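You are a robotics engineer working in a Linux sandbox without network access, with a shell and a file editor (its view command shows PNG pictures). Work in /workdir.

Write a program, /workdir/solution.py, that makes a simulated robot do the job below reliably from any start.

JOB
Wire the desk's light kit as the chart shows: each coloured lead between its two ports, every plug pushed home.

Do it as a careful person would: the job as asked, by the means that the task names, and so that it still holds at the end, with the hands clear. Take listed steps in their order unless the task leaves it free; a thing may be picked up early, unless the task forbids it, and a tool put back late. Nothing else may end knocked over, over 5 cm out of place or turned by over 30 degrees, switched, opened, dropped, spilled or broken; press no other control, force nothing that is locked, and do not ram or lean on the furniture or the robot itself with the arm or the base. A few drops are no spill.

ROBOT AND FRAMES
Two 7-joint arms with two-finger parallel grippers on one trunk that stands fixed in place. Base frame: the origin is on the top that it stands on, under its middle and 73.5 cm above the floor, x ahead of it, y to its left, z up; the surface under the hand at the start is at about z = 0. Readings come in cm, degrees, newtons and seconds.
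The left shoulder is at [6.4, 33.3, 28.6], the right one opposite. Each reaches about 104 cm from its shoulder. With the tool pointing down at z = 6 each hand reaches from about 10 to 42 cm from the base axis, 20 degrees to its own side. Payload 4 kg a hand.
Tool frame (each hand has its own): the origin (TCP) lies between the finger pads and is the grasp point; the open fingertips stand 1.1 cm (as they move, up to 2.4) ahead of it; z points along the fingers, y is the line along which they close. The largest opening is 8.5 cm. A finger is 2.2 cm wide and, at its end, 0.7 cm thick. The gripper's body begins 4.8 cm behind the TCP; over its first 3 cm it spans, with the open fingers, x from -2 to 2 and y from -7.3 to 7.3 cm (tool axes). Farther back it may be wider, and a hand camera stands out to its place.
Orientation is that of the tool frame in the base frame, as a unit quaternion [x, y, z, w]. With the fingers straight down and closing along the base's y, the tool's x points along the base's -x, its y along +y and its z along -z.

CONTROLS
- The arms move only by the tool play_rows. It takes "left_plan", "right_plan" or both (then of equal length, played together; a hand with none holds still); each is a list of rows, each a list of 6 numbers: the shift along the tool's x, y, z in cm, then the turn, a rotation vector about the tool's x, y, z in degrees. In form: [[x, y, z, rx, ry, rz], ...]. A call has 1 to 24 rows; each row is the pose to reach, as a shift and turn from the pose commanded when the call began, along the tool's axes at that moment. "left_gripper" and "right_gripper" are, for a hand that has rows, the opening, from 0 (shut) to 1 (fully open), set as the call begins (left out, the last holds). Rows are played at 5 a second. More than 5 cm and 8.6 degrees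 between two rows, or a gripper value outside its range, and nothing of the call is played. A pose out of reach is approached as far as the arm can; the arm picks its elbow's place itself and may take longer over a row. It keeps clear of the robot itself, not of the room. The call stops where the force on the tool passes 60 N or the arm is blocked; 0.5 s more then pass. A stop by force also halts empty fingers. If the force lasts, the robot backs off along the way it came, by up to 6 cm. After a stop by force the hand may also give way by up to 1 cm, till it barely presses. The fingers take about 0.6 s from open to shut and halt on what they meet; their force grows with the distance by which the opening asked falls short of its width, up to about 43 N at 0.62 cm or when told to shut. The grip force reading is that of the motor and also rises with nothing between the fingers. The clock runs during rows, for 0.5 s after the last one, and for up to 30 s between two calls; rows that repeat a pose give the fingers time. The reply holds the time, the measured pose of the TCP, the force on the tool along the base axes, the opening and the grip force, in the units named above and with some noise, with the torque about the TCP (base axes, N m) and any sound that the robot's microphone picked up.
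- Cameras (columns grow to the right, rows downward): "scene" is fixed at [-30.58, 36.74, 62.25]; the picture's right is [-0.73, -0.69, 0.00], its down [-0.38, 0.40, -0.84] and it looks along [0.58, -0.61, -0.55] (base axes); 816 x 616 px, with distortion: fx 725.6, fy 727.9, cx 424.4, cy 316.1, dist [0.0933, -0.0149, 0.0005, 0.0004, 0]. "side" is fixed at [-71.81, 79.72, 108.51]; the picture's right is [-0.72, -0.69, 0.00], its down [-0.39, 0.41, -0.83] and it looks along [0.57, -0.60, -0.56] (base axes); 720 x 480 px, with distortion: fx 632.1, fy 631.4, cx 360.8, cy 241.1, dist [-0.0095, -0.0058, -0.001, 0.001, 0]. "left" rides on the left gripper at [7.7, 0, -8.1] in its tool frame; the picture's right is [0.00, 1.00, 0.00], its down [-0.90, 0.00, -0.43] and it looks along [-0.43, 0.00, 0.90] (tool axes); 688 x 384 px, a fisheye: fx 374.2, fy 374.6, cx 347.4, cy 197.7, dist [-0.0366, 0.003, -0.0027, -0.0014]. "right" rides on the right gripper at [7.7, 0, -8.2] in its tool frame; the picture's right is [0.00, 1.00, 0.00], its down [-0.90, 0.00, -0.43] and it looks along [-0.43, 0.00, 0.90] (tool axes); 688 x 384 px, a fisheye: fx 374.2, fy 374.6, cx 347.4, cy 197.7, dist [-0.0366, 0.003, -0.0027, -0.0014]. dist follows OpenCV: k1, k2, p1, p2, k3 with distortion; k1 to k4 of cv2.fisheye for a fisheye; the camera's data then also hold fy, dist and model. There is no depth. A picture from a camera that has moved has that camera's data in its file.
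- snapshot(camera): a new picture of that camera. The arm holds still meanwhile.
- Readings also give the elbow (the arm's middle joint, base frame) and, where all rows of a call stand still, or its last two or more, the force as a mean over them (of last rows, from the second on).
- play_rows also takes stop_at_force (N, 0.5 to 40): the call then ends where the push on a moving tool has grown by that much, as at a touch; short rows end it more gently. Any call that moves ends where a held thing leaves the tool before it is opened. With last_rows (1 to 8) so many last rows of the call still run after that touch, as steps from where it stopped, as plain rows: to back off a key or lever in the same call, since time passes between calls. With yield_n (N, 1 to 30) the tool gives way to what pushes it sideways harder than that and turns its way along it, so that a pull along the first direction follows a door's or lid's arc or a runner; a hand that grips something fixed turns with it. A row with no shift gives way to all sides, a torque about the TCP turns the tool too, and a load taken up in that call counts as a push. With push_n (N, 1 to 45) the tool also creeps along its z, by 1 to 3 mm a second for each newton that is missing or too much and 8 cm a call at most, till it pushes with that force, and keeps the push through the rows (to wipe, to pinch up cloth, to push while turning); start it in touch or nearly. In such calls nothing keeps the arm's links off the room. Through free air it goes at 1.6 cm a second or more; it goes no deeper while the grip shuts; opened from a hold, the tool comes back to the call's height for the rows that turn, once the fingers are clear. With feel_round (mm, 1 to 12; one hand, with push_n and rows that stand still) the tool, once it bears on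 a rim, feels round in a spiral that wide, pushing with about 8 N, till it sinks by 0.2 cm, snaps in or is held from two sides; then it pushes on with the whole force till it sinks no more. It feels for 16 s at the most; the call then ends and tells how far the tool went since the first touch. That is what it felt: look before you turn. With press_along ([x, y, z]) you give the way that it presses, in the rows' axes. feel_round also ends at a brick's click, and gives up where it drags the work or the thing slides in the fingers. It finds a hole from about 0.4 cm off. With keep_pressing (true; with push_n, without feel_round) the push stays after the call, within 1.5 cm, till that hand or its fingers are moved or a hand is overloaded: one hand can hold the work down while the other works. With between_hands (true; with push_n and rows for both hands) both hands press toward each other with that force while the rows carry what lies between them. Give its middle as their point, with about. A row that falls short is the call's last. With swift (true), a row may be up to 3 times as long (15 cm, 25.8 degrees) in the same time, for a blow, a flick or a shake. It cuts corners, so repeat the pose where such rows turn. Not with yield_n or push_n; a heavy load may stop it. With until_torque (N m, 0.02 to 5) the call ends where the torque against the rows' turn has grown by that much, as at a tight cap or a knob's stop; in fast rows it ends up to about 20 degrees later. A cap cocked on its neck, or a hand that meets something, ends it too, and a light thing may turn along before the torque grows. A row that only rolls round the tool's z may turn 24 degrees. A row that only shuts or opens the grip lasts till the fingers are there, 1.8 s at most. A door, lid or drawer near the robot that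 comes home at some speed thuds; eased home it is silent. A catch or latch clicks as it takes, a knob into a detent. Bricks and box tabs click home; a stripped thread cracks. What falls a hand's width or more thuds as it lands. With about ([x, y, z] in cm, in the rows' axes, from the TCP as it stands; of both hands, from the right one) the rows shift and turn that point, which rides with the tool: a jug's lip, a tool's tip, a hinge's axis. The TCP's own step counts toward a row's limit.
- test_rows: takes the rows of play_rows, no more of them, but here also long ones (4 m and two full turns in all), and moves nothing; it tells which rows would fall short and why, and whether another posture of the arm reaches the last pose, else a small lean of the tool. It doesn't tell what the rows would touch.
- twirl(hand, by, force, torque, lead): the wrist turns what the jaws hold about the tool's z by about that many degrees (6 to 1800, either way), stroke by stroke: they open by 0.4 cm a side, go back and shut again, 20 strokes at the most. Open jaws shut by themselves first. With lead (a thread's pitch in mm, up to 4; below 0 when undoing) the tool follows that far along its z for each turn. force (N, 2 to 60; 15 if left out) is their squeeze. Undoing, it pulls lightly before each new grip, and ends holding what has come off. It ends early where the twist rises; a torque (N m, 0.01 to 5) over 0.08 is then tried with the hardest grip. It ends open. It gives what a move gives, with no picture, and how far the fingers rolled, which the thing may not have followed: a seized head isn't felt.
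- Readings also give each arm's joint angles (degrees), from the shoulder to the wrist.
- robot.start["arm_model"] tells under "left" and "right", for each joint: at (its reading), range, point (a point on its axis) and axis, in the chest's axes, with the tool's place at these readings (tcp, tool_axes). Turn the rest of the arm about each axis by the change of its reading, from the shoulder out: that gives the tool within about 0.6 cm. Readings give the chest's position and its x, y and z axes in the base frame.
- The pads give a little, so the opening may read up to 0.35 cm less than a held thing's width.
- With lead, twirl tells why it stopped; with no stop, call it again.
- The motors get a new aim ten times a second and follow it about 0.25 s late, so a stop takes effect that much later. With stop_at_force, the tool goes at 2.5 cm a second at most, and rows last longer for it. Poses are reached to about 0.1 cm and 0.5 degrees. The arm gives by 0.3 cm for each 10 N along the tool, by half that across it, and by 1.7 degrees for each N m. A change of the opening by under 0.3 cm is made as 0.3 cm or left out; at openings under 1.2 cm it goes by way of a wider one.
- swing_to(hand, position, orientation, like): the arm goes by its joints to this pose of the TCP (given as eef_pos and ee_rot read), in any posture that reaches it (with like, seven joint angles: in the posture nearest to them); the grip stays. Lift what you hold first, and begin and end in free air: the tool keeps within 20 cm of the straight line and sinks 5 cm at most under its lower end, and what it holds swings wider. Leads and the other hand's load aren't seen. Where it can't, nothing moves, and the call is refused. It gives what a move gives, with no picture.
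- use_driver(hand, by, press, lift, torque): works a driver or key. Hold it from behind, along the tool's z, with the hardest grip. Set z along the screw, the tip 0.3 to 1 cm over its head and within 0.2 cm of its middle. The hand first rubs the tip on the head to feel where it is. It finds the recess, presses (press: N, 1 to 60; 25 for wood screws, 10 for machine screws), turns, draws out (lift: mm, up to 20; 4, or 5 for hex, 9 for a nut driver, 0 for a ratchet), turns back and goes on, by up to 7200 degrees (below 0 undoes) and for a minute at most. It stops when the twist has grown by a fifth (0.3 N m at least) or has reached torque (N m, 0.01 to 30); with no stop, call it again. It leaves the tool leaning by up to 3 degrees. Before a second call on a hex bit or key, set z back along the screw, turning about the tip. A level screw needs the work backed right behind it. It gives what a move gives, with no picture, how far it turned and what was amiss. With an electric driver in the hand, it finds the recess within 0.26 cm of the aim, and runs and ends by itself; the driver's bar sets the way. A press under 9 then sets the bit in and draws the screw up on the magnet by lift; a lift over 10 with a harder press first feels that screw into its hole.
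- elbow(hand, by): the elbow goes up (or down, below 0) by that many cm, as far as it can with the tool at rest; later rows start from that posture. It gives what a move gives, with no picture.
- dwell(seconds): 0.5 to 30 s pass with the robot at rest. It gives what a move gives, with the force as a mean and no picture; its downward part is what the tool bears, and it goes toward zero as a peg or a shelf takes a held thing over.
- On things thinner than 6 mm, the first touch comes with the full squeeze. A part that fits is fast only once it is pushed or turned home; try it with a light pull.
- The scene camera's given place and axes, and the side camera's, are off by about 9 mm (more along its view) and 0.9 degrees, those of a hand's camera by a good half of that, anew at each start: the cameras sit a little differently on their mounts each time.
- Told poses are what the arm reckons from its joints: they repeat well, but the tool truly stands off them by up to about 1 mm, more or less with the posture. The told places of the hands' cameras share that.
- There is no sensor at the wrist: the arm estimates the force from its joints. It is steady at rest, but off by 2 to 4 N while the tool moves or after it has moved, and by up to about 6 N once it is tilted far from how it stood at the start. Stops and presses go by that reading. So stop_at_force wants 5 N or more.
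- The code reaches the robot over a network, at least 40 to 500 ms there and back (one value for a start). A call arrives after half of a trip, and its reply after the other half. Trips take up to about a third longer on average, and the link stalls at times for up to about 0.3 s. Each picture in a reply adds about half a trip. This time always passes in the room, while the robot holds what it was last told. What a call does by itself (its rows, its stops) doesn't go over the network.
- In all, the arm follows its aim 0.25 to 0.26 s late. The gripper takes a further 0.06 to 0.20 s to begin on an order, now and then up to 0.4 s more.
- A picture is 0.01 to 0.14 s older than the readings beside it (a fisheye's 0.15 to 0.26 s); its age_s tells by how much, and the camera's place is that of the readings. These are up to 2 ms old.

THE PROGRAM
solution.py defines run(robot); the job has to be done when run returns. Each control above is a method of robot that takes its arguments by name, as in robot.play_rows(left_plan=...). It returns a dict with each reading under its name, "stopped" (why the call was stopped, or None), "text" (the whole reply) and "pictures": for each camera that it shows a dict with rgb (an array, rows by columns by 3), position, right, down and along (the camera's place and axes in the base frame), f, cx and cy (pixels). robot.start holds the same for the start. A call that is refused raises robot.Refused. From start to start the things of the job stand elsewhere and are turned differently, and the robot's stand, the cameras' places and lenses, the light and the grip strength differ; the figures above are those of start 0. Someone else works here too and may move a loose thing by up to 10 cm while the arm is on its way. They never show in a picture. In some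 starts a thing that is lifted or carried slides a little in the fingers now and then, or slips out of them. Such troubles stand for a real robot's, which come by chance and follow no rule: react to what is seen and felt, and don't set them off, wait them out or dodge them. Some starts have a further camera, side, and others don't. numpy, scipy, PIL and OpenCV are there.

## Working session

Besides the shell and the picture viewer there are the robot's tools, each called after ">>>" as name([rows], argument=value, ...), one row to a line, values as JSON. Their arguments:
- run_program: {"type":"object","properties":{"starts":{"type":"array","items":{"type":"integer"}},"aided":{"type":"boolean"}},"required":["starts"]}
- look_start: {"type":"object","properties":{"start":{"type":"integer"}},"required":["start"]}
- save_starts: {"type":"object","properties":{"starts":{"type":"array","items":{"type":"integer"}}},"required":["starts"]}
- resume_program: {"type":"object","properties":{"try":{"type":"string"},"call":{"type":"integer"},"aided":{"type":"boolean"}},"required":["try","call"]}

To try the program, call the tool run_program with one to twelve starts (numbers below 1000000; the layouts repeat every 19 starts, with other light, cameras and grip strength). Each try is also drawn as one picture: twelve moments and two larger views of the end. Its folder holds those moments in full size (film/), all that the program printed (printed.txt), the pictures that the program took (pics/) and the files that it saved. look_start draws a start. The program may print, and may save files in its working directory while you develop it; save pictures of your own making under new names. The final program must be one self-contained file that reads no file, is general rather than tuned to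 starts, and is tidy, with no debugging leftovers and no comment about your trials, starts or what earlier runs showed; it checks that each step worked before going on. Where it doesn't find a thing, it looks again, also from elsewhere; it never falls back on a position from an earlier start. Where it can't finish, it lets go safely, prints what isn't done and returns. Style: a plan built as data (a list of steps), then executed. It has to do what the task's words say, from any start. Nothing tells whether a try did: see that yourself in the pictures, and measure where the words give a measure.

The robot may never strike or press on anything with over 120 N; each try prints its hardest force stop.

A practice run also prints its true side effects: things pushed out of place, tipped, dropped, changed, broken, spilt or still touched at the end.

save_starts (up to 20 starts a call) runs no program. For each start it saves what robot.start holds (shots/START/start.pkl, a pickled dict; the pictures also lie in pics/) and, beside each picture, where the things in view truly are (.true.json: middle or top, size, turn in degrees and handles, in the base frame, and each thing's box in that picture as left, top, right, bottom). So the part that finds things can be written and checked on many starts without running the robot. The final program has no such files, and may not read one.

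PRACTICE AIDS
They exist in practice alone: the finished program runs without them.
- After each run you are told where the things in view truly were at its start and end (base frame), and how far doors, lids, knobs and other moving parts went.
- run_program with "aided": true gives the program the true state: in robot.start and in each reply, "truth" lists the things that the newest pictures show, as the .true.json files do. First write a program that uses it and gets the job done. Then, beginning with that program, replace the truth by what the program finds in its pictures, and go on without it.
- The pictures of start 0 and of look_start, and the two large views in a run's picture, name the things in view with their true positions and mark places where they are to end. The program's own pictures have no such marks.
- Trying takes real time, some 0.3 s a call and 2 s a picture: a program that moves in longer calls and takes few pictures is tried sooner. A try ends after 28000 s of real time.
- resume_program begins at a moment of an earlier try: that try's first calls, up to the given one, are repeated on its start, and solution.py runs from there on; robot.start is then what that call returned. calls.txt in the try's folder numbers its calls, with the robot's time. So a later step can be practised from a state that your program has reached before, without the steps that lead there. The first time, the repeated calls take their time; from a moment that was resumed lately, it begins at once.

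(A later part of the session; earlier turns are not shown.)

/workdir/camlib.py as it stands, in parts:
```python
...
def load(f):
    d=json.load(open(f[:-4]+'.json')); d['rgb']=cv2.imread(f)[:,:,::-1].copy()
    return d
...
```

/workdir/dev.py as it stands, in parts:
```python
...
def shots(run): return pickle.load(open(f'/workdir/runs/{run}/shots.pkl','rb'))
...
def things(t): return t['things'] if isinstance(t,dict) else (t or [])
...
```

```bash
cd /workdir && cat src/g_plan.py; cat dev.py; cat t12.py
```

```text
# ---------------------------------------------------------------- choosing what to do next

WIRING = {"black": ("PAD", "POWER USB"), "red": ("POWER 12 V", "DIMMER IN"),
          "yellow": ("DIMMER A", "SPOT"), "blue": ("DIMMER B", "STRIP")}
HOVER = 9.0  # how far back from a grasp the hand stops to look
CARRY_HEIGHT = 6.3
CHECK_GAP = 3.6  # how far short of home a held plug is looked at


@dataclass
class Carry:
    """One thing picked up and set down: a plug taken to a port or, without a port, a lead laid elsewhere."""
    plug: Plug
    grasp: tuple
    opening: float
    goal: tuple
    cost: float
    port: str = None
    roll: float = 0.0
    cord_point: np.ndarray = None
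    lift: float = 0.0
    hand: Hand = None
    posture: np.ndarray = None

    def path(self, board):
        """The tool's poses from over the grasp to the goal."""
        (p, R), (goal, facing) = self.grasp, self.goal
        back = board.axes[:, 0] * (CHECK_GAP if self.port else 0)
        free = p - board.axes[:, 0] * (1.5 if self.plug.port else 0)
        lifted = free + UP * self.lift
        over = (goal - back + UP * (CARRY_HEIGHT - PORT_HEIGHT if self.port else self.lift), facing)
        halfway = (lifted + over[0]) / 2, R @ Rot.from_rotvec(Rot.from_matrix(R.T @ facing).as_rotvec() / 2).as_matrix()
        return [(p - HOVER * R[:, 2], R), (p, R), (free, R), (lifted, R), halfway, over, (goal, facing)]


def carried(pose, source, target):
    """The pose that a tool takes when it moves the frame source onto the frame target."""
    change = target[1] @ source[1].T
    return target[0] + change @ (pose[0] - source[0]), change @ pose[1]


def with_radius(points, radius):
    return np.c_[points, np.broadcast_to(radius, len(points))]


def plug_balls(plug):
    wide = plug.colour == "black"
    return with_radius(plug.world(np.outer([-1.9, -0.7, 0, 0.7, 1.9], [1, 0, 0])),
                       [0.4, *[0.88 if wide else 0.75] * 3, 0.6 if wide else 0.35])


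def furniture(board):
    """Balls along the edges that fingers coming from above could meet: the board, its neighbours, the robot's feet."""
    edges = [[(-0.5, -26.5, 1.8), (-0.5, 32, 1.8)], [(0, -25, 4), (0, 30.5, 4)], [(0, -25, 5.9), (0, 30.5, 5.9)],
             [(1.2, -25, 7), (1.2, 30.5, 7)], [(4, -25, 7), (4, 30.5, 7)],
             [(4, 34, 3.4), (-6.5, 34, 3.4), (-6.5, 42, 3.4)], [(-20, 44, 4), (4, 44, 4)],
             [(-19, -38, 2), (4, -38, 2)], [(-17, -38, 7.5), (4, -38, 7.5)]]
    points = [board.world(resample(np.array(edge, float), 0.6)) for edge in edges]
    circle = np.array([[np.cos(a), np.sin(a), 0] for a in np.linspace(0, 2 * np.pi, 48)])
    points += [circle * 5 + [x, y, z] for x, y, _ in FEET for z in (1, 5, 9)]
    return with_radius(np.vstack(points), 0.3)


FEET = np.array([[0, 0, 0], [6, 33, 0], [6, -33, 0]])


def on_mat(board, points):
    """Which points lie on the free part of the desk."""
    x, y, _ = np.moveaxis(board.local(points), -1, 0)
    feet = np.linalg.norm(points[..., None, :2] - FEET[:, :2], axis=-1).min(-1)
    return (x < -1.2) & (y > -35) & (y < 33) & (feet > 6.5) & (points[..., 0] > 4)


def clearance(p, R, opening, balls, over_plug=False):
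    """For a batch of grasps, the room between the balls and the fingers with the space that they close on."""
    near = balls[np.linalg.norm(balls[:, None, :2] - p[None, :, :2], axis=2).min(1) < 13]
    q = (near[None, :, :3] - p[:, None]) @ R
    q[..., 1] = abs(q[..., 1])
    boxes = finger_boxes(opening)
    boxes[0, 0, 1] = 0
    room = np.full(q.shape[:2], 3.0)
    for low, high in boxes:
        room = np.minimum(room, np.linalg.norm(np.maximum(0, np.maximum(low - q, q - high)), axis=2) - near[:, 3])
    if over_plug:
        covering = (near[:, 2] > 1.5) & (near[:, 3] != 0.3) & (abs(q[..., 0] - 0.6) < 2.8) & (q[..., 1] < 0.9)
        room[covering] = np.minimum(room[covering], 0)
    return room.min(1, initial=3.0)


def grasp_pose(point, yaw, lean, roll, opening, bite, floor):
    """Tool pose for a pinch at a point: bite deep in the fingers, or as deep as the floor under their tips allows."""
    R, tip = tool_down(yaw, lean, roll), fingertip(opening)
    droop = 1.1 * abs(R[2, 0]) + (opening / 2 + 0.7) * abs(R[2, 1])
    bite = min(bite, (point[2] - floor - droop) / -R[2, 2])
    return point - (tip - bite) * R[:, 2], R, bite


def crowding(room):
    return np.where(room < 0.08, 100, 0) + 6 * np.maximum(0, 0.6 - room) ** 2 + 0.2 * np.maximum(0, 1.5 - room)


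def loop_of(board, ports):
    """Where a lead will run once it is plugged into both ports."""
    a, b = (PORTS[name][0] for name in ports)
    radius = abs(a - b) / 2
    leg = SEATED + TIP + max(0.0, CORD_LENGTH + 0.5 - np.pi * radius) / 2 + 0.5
    bow = [(-leg - radius * np.sin(t), (a + b) / 2 + (a - b) / 2 * np.cos(t), 3.3) for t in np.linspace(0, np.pi, 12)]
    return board.world(resample(np.array([(0, a, 3.7), *bow, (0, b, 3.7)]), 0.5))


def depth_in(points, loop):
    """How far points lie inside a loop, seen from above; below 0 outside it."""
    outline = loop[:, :2].astype(np.float32)
    return np.array([cv2.pointPolygonTest(outline, (float(x), float(y)), True) for x, y, _ in points])


class Planner:
    """Chooses the next carry from the leads as they lie."""

    def __init__(self, hands, hand, wiring, leads, under, tries):
        self.hands, self.hand, self.board = hands, hand, hand.board
        self.wiring, self.leads, self.under, self.tries = wiring, leads, under, tries
        self.fixed = furniture(self.board)
        self.loops = {colour: loop_of(self.board, ports) for colour, ports in wiring.items()}
        self.loose = [plug for lead in leads.values() for plug in lead.plugs if not plug.home]
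        self.chance = np.random.default_rng(sum(tries.values()))

    def partner(self, plug):
        return next(other for other in self.leads[plug.colour].plugs if other is not plug)

    def cord_from(self, plug):
        lead = self.leads[plug.colour]
        return lead.cord if lead.plugs[0] is plug else np.vstack([plug.world([-TIP, 0, 0]), lead.cord[-2::-1]])

    def port_for(self, plug):
        left, right = self.wiring[plug.colour]
        other = self.partner(plug)
        if plug.port or other.port:
            return plug.port or (left if other.port == right else right)
        return left if self.board.local(plug.centre)[1] > self.board.local(other.centre)[1] else right

    def others(self, colour):
        """Balls for everything but the lead of this colour."""
        leads = [lead for lead in self.leads.values() if lead.colour != colour and lead.plugs]
        return np.vstack([self.fixed] + [plug_balls(plug) for lead in leads for plug in lead.plugs]
                         + [with_radius(resample(lead.cord, 0.4), 0.24) for lead in leads])

    def insertions(self, plug, port, balls, gaps=(0.3, 0.45, 0.7)):
        """Ways to take the plug to the port that have room and seem in reach, the best first."""
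        found = []
        for gap in gaps:
            opening = 2 * (half_body(plug.colour)[1] + gap)
            choices = [(lean, back + max(0.0, 0.042 * lean - 0.1)) for lean in (0, 7, -7, 14, -14, 20, -20)
                       for back in (0.3, 0.75) if back < 0.5 or lean < 10]
            poses = [grasp_pose(plug.world([-back, 0, 0]), plug.yaw + 180, lean, 0, opening, 0.6, 0.1)
                     for lean, back in choices]
            p, R, _ = map(np.array, zip(*poses))
            costs = crowding(clearance(p, R, opening, balls, True)) + 5 * (0.7 - gap) ** 2 \
                + [(lean / 14) ** 2 * 0.7 + back for lean, back in choices] - 0.3
            for hand in self.hands:
                home = seated_plug(hand.board, plug.colour, port)
                for k in np.flatnonzero((costs < 50) & hand.chain.in_reach(p, R)):
                    for roll in (0,) if plug.colour == "black" else (0, 10, -10, 18, -18):
                        goal = carried((p[k], R[k]), (plug.centre, plug.axes), (home.centre, home.axes @ turn(roll=roll)))
                        if hand.chain.in_reach(*goal) and hand.chain.in_reach(goal[0] - [CHECK_GAP, 0, -2.6], goal[1]):
                            cost = costs[k] + abs(roll) * 0.06 + 0.5 * (hand is not self.hand)
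                            found.append(Carry(plug, (p[k], R[k]), opening, goal, cost, port, roll,
                                               lift=CARRY_HEIGHT - plug.centre[2], hand=hand))
        return sorted(found, key=lambda carry: carry.cost)

    def with_postures(self, carries):
        """Those of the carries for which their arm has a posture, the best first."""
        found = []
        for hand in self.hands:
            mine, kinds = [], set()
            for carry in carries:
                kind = tuple(np.round(np.r_[carry.grasp[1][:, :2].ravel() * 20, carry.goal[1][:, :2].ravel() * 20,
                                            carry.goal[0] / 3]))
                if carry.hand is hand and kind not in kinds and len(mine) < 20:
                    mine.append(carry)
                    kinds.add(kind)
            if mine:
                postures, strains = hand.chain.postures([carry.path(hand.board) for carry in mine], hand.obstacles)
                found += [replace(carry, posture=q, cost=carry.cost + 0.1 * strain)
                          for carry, q, strain in zip(mine, postures, strains) if strain < 100]
        return sorted(found, key=lambda carry: carry.cost)

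    def own_balls(self, plug, beyond):
        """The plug's partner, and its cord from some centimetres on."""
        return np.vstack([plug_balls(self.partner(plug)), with_radius(self.cord_from(plug)[beyond:], 0.24)])

    def covering(self, plug):
        """What the lead will span once this plug is home: its whole loop, or one leg of it."""
        if self.partner(plug).port:
            return self.loops[plug.colour]
        y = PORTS[self.port_for(plug)][0]
        return self.board.world([(0, y - 0.4, 3), (-9, y - 0.4, 3), (-9, y + 0.4, 3), (0, y + 0.4, 3)])

    def trapped(self, colour, area):
        """For the loose plugs of other colours, how surely each would come to lie under the area."""
        return [(float(np.clip(1 + (depth_in([plug.centre], area)[0] + 1.8) / 2, 0, 1)), plug)
                for plug in self.loose if plug.colour != colour and not plug.port]

    def trailing_plug(self, plug):
        """Where the partner of this plug is likely to lie once this one is home."""
        y = PORTS[self.port_for(plug)][0]
        offset = self.board.local(self.partner(plug).centre)[1] - y
        pulled = np.clip((abs(offset) - 6) / 14, 0, 1)
        centre = self.board.world([-10.5 - 3 * pulled, y + np.sign(offset) * (10 + 6.5 * pulled), half_body(plug.colour)[2]])
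        return Plug(plug.colour, centre, turn(self.board.yaw + np.sign(offset) * (57 + 35 * pulled)))

    def harm(self, plug):
        """How much trouble it makes for the rest of the job to plug this one in now."""
        colour, loop = plug.colour, self.loops[plug.colour]
        waiting = {other.colour for other in self.loose} - {colour}
        harm = 8 * sum(risk for risk, _ in self.trapped(colour, self.covering(plug)))
        harm += 2 * sum(risk for risk, _ in self.trapped(colour, loop))
        harm += 1.5 * sum(depth_in(self.leads[other].cord, loop).max() > 0 for other in waiting)
        harm += 4 * len(self.under[colour] & waiting)
        if not self.partner(plug).port:
            port = next(name for name in self.wiring[colour] if name != self.port_for(plug))
            ways = self.insertions(self.trailing_plug(plug), port, self.others(colour), gaps=(0.45,))
            harm += 2 + (min(0.5 * ways[0].cost, 2.5) if ways else 3)
        return harm

    def choose(self):
        """The carries that would serve best now, the best first."""
        ranked = []
        for plug in self.loose:
            port = self.port_for(plug)
            balls = np.vstack([self.others(plug.colour), self.own_balls(plug, 4)])
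            ways = self.insertions(plug, port, balls) if plug.quality > 0.7 else []
            if self.tries[port, "plug"] > 2 + 2 * self.tries[port, "shift"]:
                ways = []
            harm = self.harm(plug) + 1.5 * self.tries[port, "plug"] + 1.5 * self.tries[port, "shift"] * (not ways)
            ranked.append([harm + (ways[0].cost if ways else 6), harm, plug, ways, False])
            log('  rank', plug.colour, port, plug.centre, round(plug.yaw), round(plug.quality, 2), 'harm', round(harm, 1), 'way', round(ways[0].cost, 1) if ways else None)
        while ranked:
            ranked.sort(key=lambda entry: entry[0])
            _, harm, plug, ways, checked = ranked[0]
            if ways and not checked:
                ways = self.with_postures(ways)
                ranked[0] = [harm + (ways[0].cost if ways else 6), harm, plug, ways, True]
                continue
            if not ways:
                ways = self.shifts(plug)
            else:
                for risk, other in self.trapped(plug.colour, self.covering(plug)):
                    if risk > 0.7 and self.tries[self.port_for(other), "shift"] < 2:
                        ways = self.shifts(other, self.loops[plug.colour]) or ways
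            if ways:
                return ways
            ranked.pop(0)
        return []

    def other_lies(self, plug):
        """Shapes that the lead could keep, as lines from its far boot to the plug's middle, with their headings."""
        line = np.vstack([self.cord_from(plug)[::-1], plug.centre])
        strides = np.diff(line[:, :2], axis=0)
        length, heading = np.linalg.norm(strides, axis=1), np.unwrap(np.arctan2(strides[:, 1], strides[:, 0]))
        count, along = 400, np.minimum(np.arange(len(length)) / (len(length) - 3), 1)
        held = bool(self.partner(plug).port)
        bends = self.chance.normal(0, [0, 0.55, 0.45] if held else [0.3, 0.15, 0.1], (count, 3))
        headings = heading + bends @ np.array([along * 0 + 1, np.sin(along * np.pi / 2), np.sin(along * np.pi)])
        start = line[0, :2] + (0 if held else self.chance.normal(0, 3, (count, 1, 1)) * unit(line[-1, :2] - line[0, :2]))
        lines = np.tile(line, (count, 1, 1))
        lines[:, :, :2] = start + np.cumsum(np.stack([np.cos(headings), np.sin(headings)], 2) * length[:, None], 1)[
            :, np.r_[0, :len(length)]] * (np.arange(len(line)) > 0)[:, None]

        def stress(h):
            return ((h[..., 5:-1] - h[..., :-6]) ** 2).sum(-1) / 25

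        fit = (stress(headings) < max(stress(heading) * 1.05, 0.2)) & on_mat(self.board, lines[:, 4:]).all(1)
        return lines[fit], (headings - heading)[fit]

    def shifts(self, plug, avoid=None):
        """Ways to lay the plug where it can be picked up, by its body or by its cord, the best first."""
        colour, port, balls = plug.colour, self.port_for(plug), self.others(plug.colour)
        leads = balls[len(self.fixed):]
        lines, turns = self.other_lies(plug)
        if not len(lines):
            return []
        laid = [replace(plug, centre=line[-1], axes=turn(plug.yaw + np.degrees(change[-1])))
                for line, change in zip(lines, turns)]
        poses = [grasp_pose(x.world([-0.3, 0, 0]), x.yaw + 180, 0, 0, 2.8, 0.6, 0.1) for x in laid]
        room = clearance(*map(np.array, list(zip(*poses))[:2]), 2.8, balls, True)
        moved = np.linalg.norm(lines[:, -1] - plug.centre, axis=1)
        crossing = (np.linalg.norm(lines[:, :, None, :2] - leads[:, :2], axis=3).min(2, initial=9) < 0.9).sum(1)
        costs = 2.5 * np.maximum(0, 1.8 - room) + 0.12 * moved + 3 * np.maximum(0, 2.5 - moved) + 0.25 * np.minimum(crossing, 8)
        for other in {x.colour for x in self.loose} - {colour}:
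            weight = 5 if self.loops[other] is avoid else 0.4
            costs += weight * np.clip(1 + (depth_in(lines[:, -1], self.loops[other]) + 2.5) / 2, 0, 1)
        targets = []
        for k in np.argsort(costs)[:40]:
            ways = self.insertions(laid[k], port, balls, gaps=(0.45,))
            targets.append((costs[k] + (0.5 * ways[0].cost if ways else 6), k))
        now = np.vstack([self.cord_from(plug)[::-1], plug.centre])
        overhead = leads[leads[:, 2] > 2]
        low = len(overhead) and np.linalg.norm(now[-12:, None, :2] - overhead[:, :2], axis=2).min() < 1.5
        found = []
        for cost, i, pose, opening in self.handholds(plug, now, balls)[:30]:
            for target_cost, k in sorted(targets)[:4]:
                change = turn(np.degrees(turns[k, min(i, len(now) - 2)]))
                goal = carried(pose, (now[i], np.eye(3)), (lines[k, i] + 0.15 * UP, change))
                room = clearance(goal[0][None], goal[1][None], opening, balls)[0]
                found += [Carry(plug, pose, opening, goal, cost + target_cost + 4 * max(0, 0.4 - room) + 0.5 * (hand is not self.hand),
                                cord_point=None if i == len(now) - 1 else now[i], lift=0.8 if low else 2.5, hand=hand)
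                          for hand in self.hands if hand.chain.in_reach(*pose) and hand.chain.in_reach(*goal)
                          and clearance(goal[0][None], goal[1][None], opening, self.fixed)[0] > 0.1]
        return self.with_postures(sorted(found, key=lambda carry: carry.cost))

    def handholds(self, plug, line, balls):
        """Places on the line of the lead where fingers have room: cost, index on the line, tool pose, opening."""
        found = []
        for i in [len(line) - 1] * (plug.quality > 0.7) + list(range(len(line) - 3, 5, -1)):
            body = i == len(line) - 1
            heading = plug.axes[:, 0] if body else line[i + 1] - line[i - 1]
            yaw, opening = np.degrees(np.arctan2(heading[1], heading[0])), 2 * half_body(plug.colour)[1] + 0.8 if body else 1.7
            choices = [(flip, lean, roll) for flip in (180, 0) for lean in ((0, 12, -12, 24, -24) if body else (0, 10, -10))
                       for roll in ((0, 12, -12) if body else (0,))]
            p, R, bite = map(np.array, zip(*[grasp_pose(line[i], yaw + flip, lean, roll, opening, 0.6 if body else 1.5,
                                                        0.1 if body else 0.0) for flip, lean, roll in choices]))
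            costs = crowding(clearance(p, R, opening, balls) - 0.1) + 0.3 * (len(line) - 1 - i) + 100 * (bite < -0.05) \
                + [0.06 * abs(lean) + 0.15 * abs(roll) + 0.4 * (np.cos(np.radians(yaw + flip)) > 0.5) + 0.3 * (not flip)
                   for flip, lean, roll in choices] + self.chance.random() * self.tries[self.port_for(plug), "shift"]
            reach = np.any([hand.chain.in_reach(p, R) for hand in self.hands], 0)
            found += [(costs[k], i, (p[k], R[k]), opening) for k in np.flatnonzero((costs < 50) & reach)]
        return sorted(found, key=lambda entry: entry[0])
import pickle,sys,os,glob,time
def log(*a): print(*a)
def dump(*a,**k): pass
for f in sorted(glob.glob('/workdir/src/[a-w]_*.py')): exec(compile(open(f).read(),f,'exec'))
np.set_printoptions(suppress=True,precision=2,linewidth=220)
def shots(run): return pickle.load(open(f'/workdir/runs/{run}/shots.pkl','rb'))
def mk(s,m=None): return View(s['pic'],s['pose'],s['width'],np.zeros(6) if m is None else m)
def u8(a): return np.clip(a,0,255).astype(np.uint8)
def tile(ims,cols,name='v/a.png'):
    ims=[u8(i) if i.ndim==3 else np.dstack([u8(i)]*3) for i in ims]
    h=max(i.shape[0] for i in ims);w=max(i.shape[1] for i in ims)
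    ims=[np.pad(i,((0,h-i.shape[0]+2),(0,w-i.shape[1]+2),(0,0))) for i in ims]
    while len(ims)%cols: ims.append(ims[0]*0)
    cv2.imwrite('/workdir/'+name,np.vstack([np.hstack(ims[k:k+cols]) for k in range(0,len(ims),cols)])[:,:,::-1])
def things(t): return t['things'] if isinstance(t,dict) else (t or [])
def overlay(v,leads,sc=1):
    im=cv2.resize(u8(v.rgb),None,fx=sc,fy=sc,interpolation=cv2.INTER_CUBIC)
    def P(p): return (v.pixels(p)+.5)*sc-.5
    for L in leads:
        for p in L.plugs:
            for part in plug_parts(p.colour)[:3]:
                cv2.polylines(im,[cv2.convexHull(np.round(P(p.world(part))*16).astype(np.int32))],True,(255,0,255),1,cv2.LINE_AA,4)
        for q in (P(L.cord) if len(L.cord) else []): cv2.circle(im,tuple(np.round(q*16).astype(int).tolist()),24,(255,255,255),-1,cv2.LINE_AA,4)
    return im
from dev import *
import dev
R=pickle.load(open('v/ref.pkl','rb'));ims=[]
class Rb: start=pickle.load(open('shots/0/start.pkl','rb'))
H=[Hand(Rb,s) for s in('left','right')]
for a,b in(H,H[::-1]): a.obstacles=np.vstack([MAST_BALLS,b.rest_balls])
print([h.rest_joints for h in H])
for run in sys.argv[1:]:
    x=R[run];S=shots(run);B=Board(x[12],x[13],x[15])
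    for h in H:h.board=B
    V=[mk(S[k],x[:6]) for k in(2,3)]+[mk(S[9],x[6:12])];t=time.time()
    l=dev.log;dev.log=lambda *a:0
    leads={c:find_lead(V,B,c,[]) for c in WIRING};dev.log=l
    under={c:{o for o in WIRING if o!=c and lies_under(V,leads[c],leads[o])} for c in WIRING}
    print(run,round(time.time()-t,1),under);t=time.time()
    w=Planner(H,H[0],WIRING,leads,under,Counter()).choose()
    for c in w[:2]: print('->',c.plug.colour,c.port,c.hand.side,c.grasp[0],c.goal[0],c.cord_point,round(c.cost,1),c.opening,c.roll,c.posture.round(),round(time.time()-t,1))
```

```bash
cd /workdir && cat src/x_collect.py src/x_exp1.py; ls runs; cat runs/007_start0/calls.txt | head -30; python - <<'E'
import pickle
s=pickle.load(open('shots/0/start.pkl','rb'))
print(s.keys()); print(s['text'][:1500])
E
```

```text
import pickle, time
LOG=open("log.txt","w")
def log(*a): print(*a,file=LOG,flush=True)
def cam_pose(c,R): return np.array(c,float)-R@[7.7,0,-8.15],R
def run(robot):
    np.set_printoptions(suppress=True,precision=2,linewidth=200)
    H={s:Hand(robot,s) for s in('left','right')};H['left'].other=H['right'];H['right'].other=H['left']
    shots=[]
    def snap(h,tag):
        r=robot.snapshot(camera=h.side)
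        shots.append(dict(tag=tag,side=h.side,pic=r['pictures'][h.side],pose=h.pose,width=h.width,truth=r.get('truth'),q=h.joints))
    def sw(h,p,R):
        t=time.time();c=h.reply['clock'];q0=h.joints;q=h.posture(np.array(p,float),R);ok=h.swing(np.array(p,float),R,q)
        log('swing',h.side,np.array(p),ok,h.pose[0]-p,q0,q,h.joints,round(h.reply['clock']-c,1),round(time.time()-t,1),h.reply['stopped'])
    def mv(h,p,R,**k):
        t=time.time();c=h.reply['clock'];ok=h.move((np.array(p,float),R),**k)
        log('move',h.side,np.array(p),ok,h.pose[0]-p,Rot.from_matrix(R.T@h.pose[1]).as_rotvec(degrees=True),h.joints,round(h.reply['clock']-c,1),round(time.time()-t,1),h.reply['stopped'])
    for s,h in H.items(): shots.append(dict(tag='start',side=s,pic=robot.start['pictures'][s],pose=h.pose,width=h.width,truth=robot.start.get('truth'),q=h.joints))
    park={'left':([28,45,36],tool_down(75)),'right':([28,-58,36],tool_down(-10))}
    sw(H['right'],*park['right'])
    for s,ys,ps in(('left',(6,-20),(4,-12)),('right',(-42,-15),(-2,-18))):
        h=H[s]
        if s=='left': sw(h,*cam_pose((22,ys[0],36),tool_down(0,-25)))
        else: sw(h,*cam_pose((22,ys[0],36),tool_down(0,-25)))
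        snap(h,'over')
        mv(h,*cam_pose((22,ys[1],36),tool_down(0,-25)));snap(h,'over')
        mv(h,*cam_pose((16,ps[0],20),tool_down(0,12)),grip=3.4);snap(h,'port')
        mv(h,*cam_pose((17,ps[1],20),tool_down(0,12 if s=='left' else 0)),grip=1.4);snap(h,'port')
        mv(h,*cam_pose((19,-22,17),tool_down(40,10)),grip=8.5) if s=='left' else mv(h,*cam_pose((19,-16,17),tool_down(15,10)),grip=8.5)
        snap(h,'port')
        mv(h,*cam_pose((19,0,17),tool_down(-20 if s=='left' else -40,10)));snap(h,'port')
        mv(h,*cam_pose((25,-8,42),tool_down(0,5)),grip=2.4);snap(h,'high')
        if s=='left': sw(h,*park[s])
    pickle.dump(shots,open('shots.pkl','wb'))

import pickle, time, os
LOG=open("log.txt","w")
def log(*a): print(*a,file=LOG,flush=True)
def cam_pose(c,R): return np.array(c,float)-R@[7.7,0,-8.15],R
def run(robot):
    np.set_printoptions(suppress=True,precision=2,linewidth=200)
    N=int(os.getcwd().split('start')[-1]) if 'start' in os.getcwd() else 0
    log(os.getcwd(),N)
    H={s:Hand(robot,s) for s in('left','right')};H['left'].other=H['right'];H['right'].other=H['left']
    shots=[]
    def snap(h,tag):
        r=robot.snapshot(camera=h.side)
        shots.append(dict(tag=tag,side=h.side,pic=r['pictures'][h.side],pose=h.pose,width=h.width,truth=r.get('truth'),q=h.joints))
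        pickle.dump(shots,open('shots.pkl','wb'))
        return r.get('truth')
    def things(t): return t['things'] if isinstance(t,dict) else t
    def st(h,tag): log(tag,h.pose[0],Rot.from_matrix(h.aim[1].T@h.pose[1]).as_rotvec(degrees=True),'F',h.force,'T',h.reply[h.side+'_wrist_torque'],'w',h.width,h.reply['stopped'],h.reply.get('heard'),round(h.reply['clock'],1))
    H['right'].swing(np.array([28,-58,36.]),tool_down(-10))
    h=H['left']
    log(h.swing(*cam_pose((22,0,36),tool_down(180,-25))))
    rng=np.random.default_rng(int(abs(robot.start['pictures']['left']['f'])*1000))
    jobs=[('red',1,'POWER 12 V'),('red',-1,'DIMMER IN'),('black',1,'PAD'),('black',-1,'POWER USB'),('yellow',1,'DIMMER A'),('yellow',-1,'SPOT')]
    for col,end,port in jobs:
        h.move(cam_pose((22,3 if col!='yellow' else -22,33),tool_down(180,-25)),grip=8.5)
        T=things(snap(h,'over'))
        P=[t for t in T if t['name']==col+' plug']
        log(col,port,[(t['centre'],t['yaw'],t['tilt']) for t in T if 'plug' in t['name']])
        P=[t for t in P if t['centre'][2]<2]
        if not P: continue
        t=max(P,key=lambda t:t['centre'][1]*end)
        yaw=t['yaw']+90;c=np.array(t['centre']);F=turn(yaw)
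        g=c-F[:,0]*.3;g[2]=2.55;R=tool_down(yaw+180)
        h.move((g+UP*8,R),grip=3.4);snap(h,'hover')
        h.move((g,R),step=2);st(h,'down')
        h.play([h.aim]*4,grip=0);st(h,'shut');snap(h,'shut')
        dz=2.55-c[2]
        r=rng.choice([0,.1,.15,.2,.25,.3]);a=rng.choice([0,90,180,270]);off=np.array([0,r*np.cos(np.radians(a)),r*np.sin(np.radians(a))])
        home=np.array([32.48-1.3-.3,-15.95+PORTS[port][0],3.65+dz]);R0=tool_down(180)
        log('OFFSET',off)
        h.move((g+UP*7,R),(home+off+[-3,0,3],R0),(home+off+[-1.6,0,0],R0),step=3);st(h,'pre');snap(h,'pre')
        h.play([h.aim]*3);st(h,'rest')
        done=False
        for x in np.arange(-1.2,.65,.15):
            h.play([(home+off+[x,0,0],R0)]*3);h.aim=(home+off+[x,0,0],R0);st(h,'  push %.2f'%x)
            if h.reply.get('heard'): done=True
            if -h.force[0]>32: break
        snap(h,'pushed')
        if not done:
            h.move((home+off+[-1.6,0,0],R0))
            h.play([(home+off+[-.5,0,0],R0)],stop_at_force=6);st(h,'touch')
            h.play([h.aim]*5,push_n=25,feel_round=4,press_along=[1,0,0]);st(h,'feel');log(h.reply['text'][-300:])
        else:
            h.move((home+off,R0))
        h.play([h.aim]*3,grip=2.7);st(h,'open')
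        h.move((h.aim[0]+UP*7,h.aim[1]));T=things(snap(h,'after'))
        log('after',[(t['centre'],t['yaw'],t['tilt']) for t in T if t['name']==col+' plug'])
    h.move(cam_pose((22,-5,33),tool_down(180,-25)),grip=8.5);snap(h,'end')
002_start13
003_start0
004_start0
005_start0
005_start12
005_start15
005_start6
006_start1
006_start10
006_start11
006_start13
006_start16
006_start17
006_start2
006_start3
006_start4
006_start5
006_start8
006_start9
007_start0
007_start19
007_start38
007_start57
1 2.3 s swing_to
2 15.2 s swing_to
3 16.6 s play_rows
4 16.9 s snapshot
5 20.0 s play_rows
6 20.2 s snapshot
7 22.3 s play_rows
8 24.3 s play_rows
9 24.6 s snapshot
10 28.7 s play_rows
11 29.1 s snapshot
12 30.5 s play_rows
13 31.9 s play_rows
14 33.3 s play_rows
15 34.7 s play_rows
16 36.0 s play_rows
17 37.4 s play_rows
18 38.7 s play_rows
19 40.1 s play_rows
20 41.4 s play_rows
21 42.8 s play_rows
22 44.1 s play_rows
23 45.5 s play_rows
24 46.9 s play_rows
25 48.2 s play_rows
26 48.5 s snapshot
27 49.8 s play_rows
28 52.0 s play_rows
29 53.3 s play_rows
30 53.6 s snapshot
dict_keys(['stopped', 'text', 'clock', 'left_eef_pos', 'left_ee_rot', 'left_ft_force', 'left_wrist_torque', 'left_width', 'left_gripper_force', 'left_joint angles', 'left_elbow', 'right_eef_pos', 'right_ee_rot', 'right_ft_force', 'right_wrist_torque', 'right_width', 'right_gripper_force', 'right_joint angles', 'right_elbow', 'chest position', 'chest axes', 'pictures', 'arm_model'])
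clock: 0.0
left_eef_pos: [45.1, -8.7, 32.35]
left_ee_rot: [-0.001, 1.0, 0.001, -0.001]
left_ft_force: [0.0, 0.0, 0.0]
left_wrist_torque: [0.0, 0.0, 0.0]
left_width: 8.51
left_gripper_force: 0.0
left_joint angles: [50.9, 37.8, 10.0, 49.7, -6.1, 93.0, 136.7]
left_elbow: [22.71, 13.31, 61.81]
right_eef_pos: [44.61, -50.69, 32.43]
right_ee_rot: [-0.001, 1.0, 0.0, 0.0]
right_ft_force: [0.0, 0.0, 0.0]
right_wrist_torque: [0.0, 0.0, 0.0]
right_width: 8.51
right_gripper_force: 0.0
right_joint angles: [2.0, 17.4, 37.1, 85.5, -10.6, 80.6, -144.4]
right_elbow: [18.99, -33.2, 68.6]
chest position: [0.01, -0.02, 28.57]
chest axes: [[1.0, 0.0004, 0.0], [-0.0004, 1.0, 0.0], [0.0, 0.0, 1.0]]
```

View /workdir/start0/pics/000_scene.png

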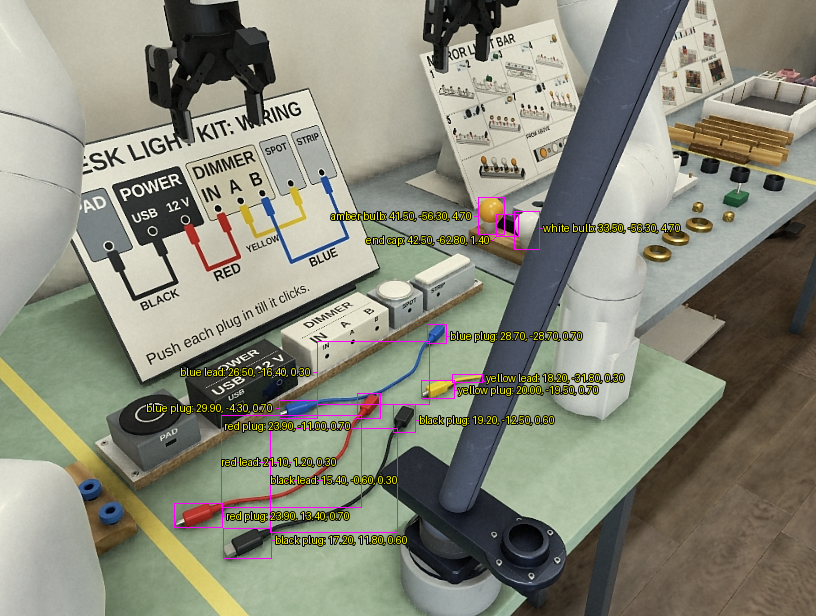

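```bash
cd /workdir && ls runs/007_start0 runs/007_start0/pics | head -40; cat runs/007_start0/pics/$(ls runs/007_start0/pics | grep json | sed -n 6p); df -h /workdir | tail -1; du -sh runs; python - <<'E'
from dev import *
S=shots('007_start0')
print([ (i,s['tag']) for i,s in enumerate(S)])
print(S[0]['pic'].keys()); print(things(S[0]['truth'])[:3])
E
cat t10.py | head -40; grep -n "stop" runs/007_start19/log.txt | head -5
```

```text
runs/007_start0:
calls.txt
film
film.png
log.txt
pics
printed.txt
shots.pkl
solution.py

runs/007_start0/pics:
000_left.json
000_left.png
000_right.json
000_right.png
000_scene.json
000_scene.png
000_side.json
000_side.png
005_left.json
005_left.png
007_left.json
007_left.png
011_left.json
011_left.png
014_left.json
014_left.png
032_left.json
032_left.png
037_left.json
037_left.png
039_left.json
039_left.png
042_left.json
042_left.png
045_left.json
045_left.png
048_left.json
048_left.png
066_left.json
{"position": [26.05, 20.47, 18.8], "right": [0.957, -0.2901, 0.0003], "down": [-0.2619, -0.8636, 0.4308], "along": [-0.1248, -0.4124, -0.9024], "f": 374.2, "cx": 347.4, "cy": 197.7, "fy": 374.6, "dist": [-0.0366, 0.003, -0.0027, -0.0014], "model": "fisheye", "age_s": 0.188}/dev/vda        252G  2.1G   80G   3% /
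601M	runs
[(0, 'over'), (1, 'hover'), (2, 'shut'), (3, 'pre'), (4, 'pushed'), (5, 'after'), (6, 'over'), (7, 'hover'), (8, 'shut'), (9, 'pre'), (10, 'pushed'), (11, 'after'), (12, 'over'), (13, 'hover'), (14, 'shut'), (15, 'pre'), (16, 'pushed'), (17, 'after'), (18, 'over'), (19, 'hover'), (20, 'shut'), (21, 'pre'), (22, 'pushed'), (23, 'after'), (24, 'over'), (25, 'hover'), (26, 'shut'), (27, 'pre'), (28, 'pushed'), (29, 'after'), (30, 'over'), (31, 'hover'), (32, 'shut'), (33, 'pre'), (34, 'pushed'), (35, 'after'), (36, 'end')]
dict_keys(['position', 'right', 'down', 'along', 'f', 'cx', 'cy', 'fy', 'dist', 'model', 'age_s', 'rgb'])
[{'name': 'black lead', 'centre': [15.4, -0.6, 0.3], 'corners': [[16.7, 9.6, 0.6], [18.3, -10.4, 0.6], [18.3, -10.4, 0.6], [16.7, 9.6, 0.6]], 'top_z': 0.6}, {'name': 'black plug', 'centre': [17.2, 11.8, 0.6], 'size': [1.7, 1.2, 4.8], 'yaw': -13.0, 'tilt': 90, 'foot_top_z': [0.0, 1.2]}, {'name': 'black plug', 'centre': [19.2, -12.5, 0.6], 'size': [1.7, 1.2, 4.8], 'yaw': -158.0, 'tilt': 90, 'foot_top_z': [0.0, 1.2]}]
from dev import *
R=pickle.load(open('v/ref.pkl','rb'))
for run,x in R.items():
    S=shots(run)
    for o,ks in((0,(4,5,6,7)),(6,(11,12,13,14))):
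        V=[mk(S[k]) for k in ks];t=time.time()
        b=find_board(V[1]);t1=time.time()-t
        r=adjust(V,b) if b else None
        print(run,x[o:o+6],x[12:16],round(t1,1),round(time.time()-t,1))
42:touch [ 29.07 -11.41   5.06] [0. 0. 0.] F [-2.5  0.6 -0.7] T [-0.04, 0.13, -0.02] w 1.36 stopped in row 1 (left hand): the force on the tool changed by as much as was asked; the commanded pose now lies on the row's line, as far along as the tool got None 88.3
113:touch [ 29.75 -15.96   5.6 ] [0. 0. 0.] F [-0.3  1.3 -0.5] T [-0.09, -0.12, 0.17] w 1.36 stopped in row 1 (left hand): the force on the tool changed by as much as was asked; the commanded pose now lies on the row's line, as far along as the tool got None 227.3
114:feel [ 30.72 -16.11   5.59] [0. 0. 0.] F [-9.85  1.75 -0.21] T [-0.29, -0.27, 0.04] w 1.36 stopped in row 5 (left hand): it sank and bears again, or is held from two sides; the commanded pose is now the measured one snap 231.2
120:stopped in row 5 (left hand): it sank and bears again, or is held from two sides; the commanded pose is now the measured one
142:touch [ 29.82 -26.94   5.41] [0. 0. 0.] F [ 0.4 -0.1 -1.3] T [-0.19, -0.11, 0.16] w 1.36 stopped in row 1 (left hand): the force on the tool changed by as much as was asked; the commanded pose now lies on the row's line, as far along as the tool got None 272.5
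```

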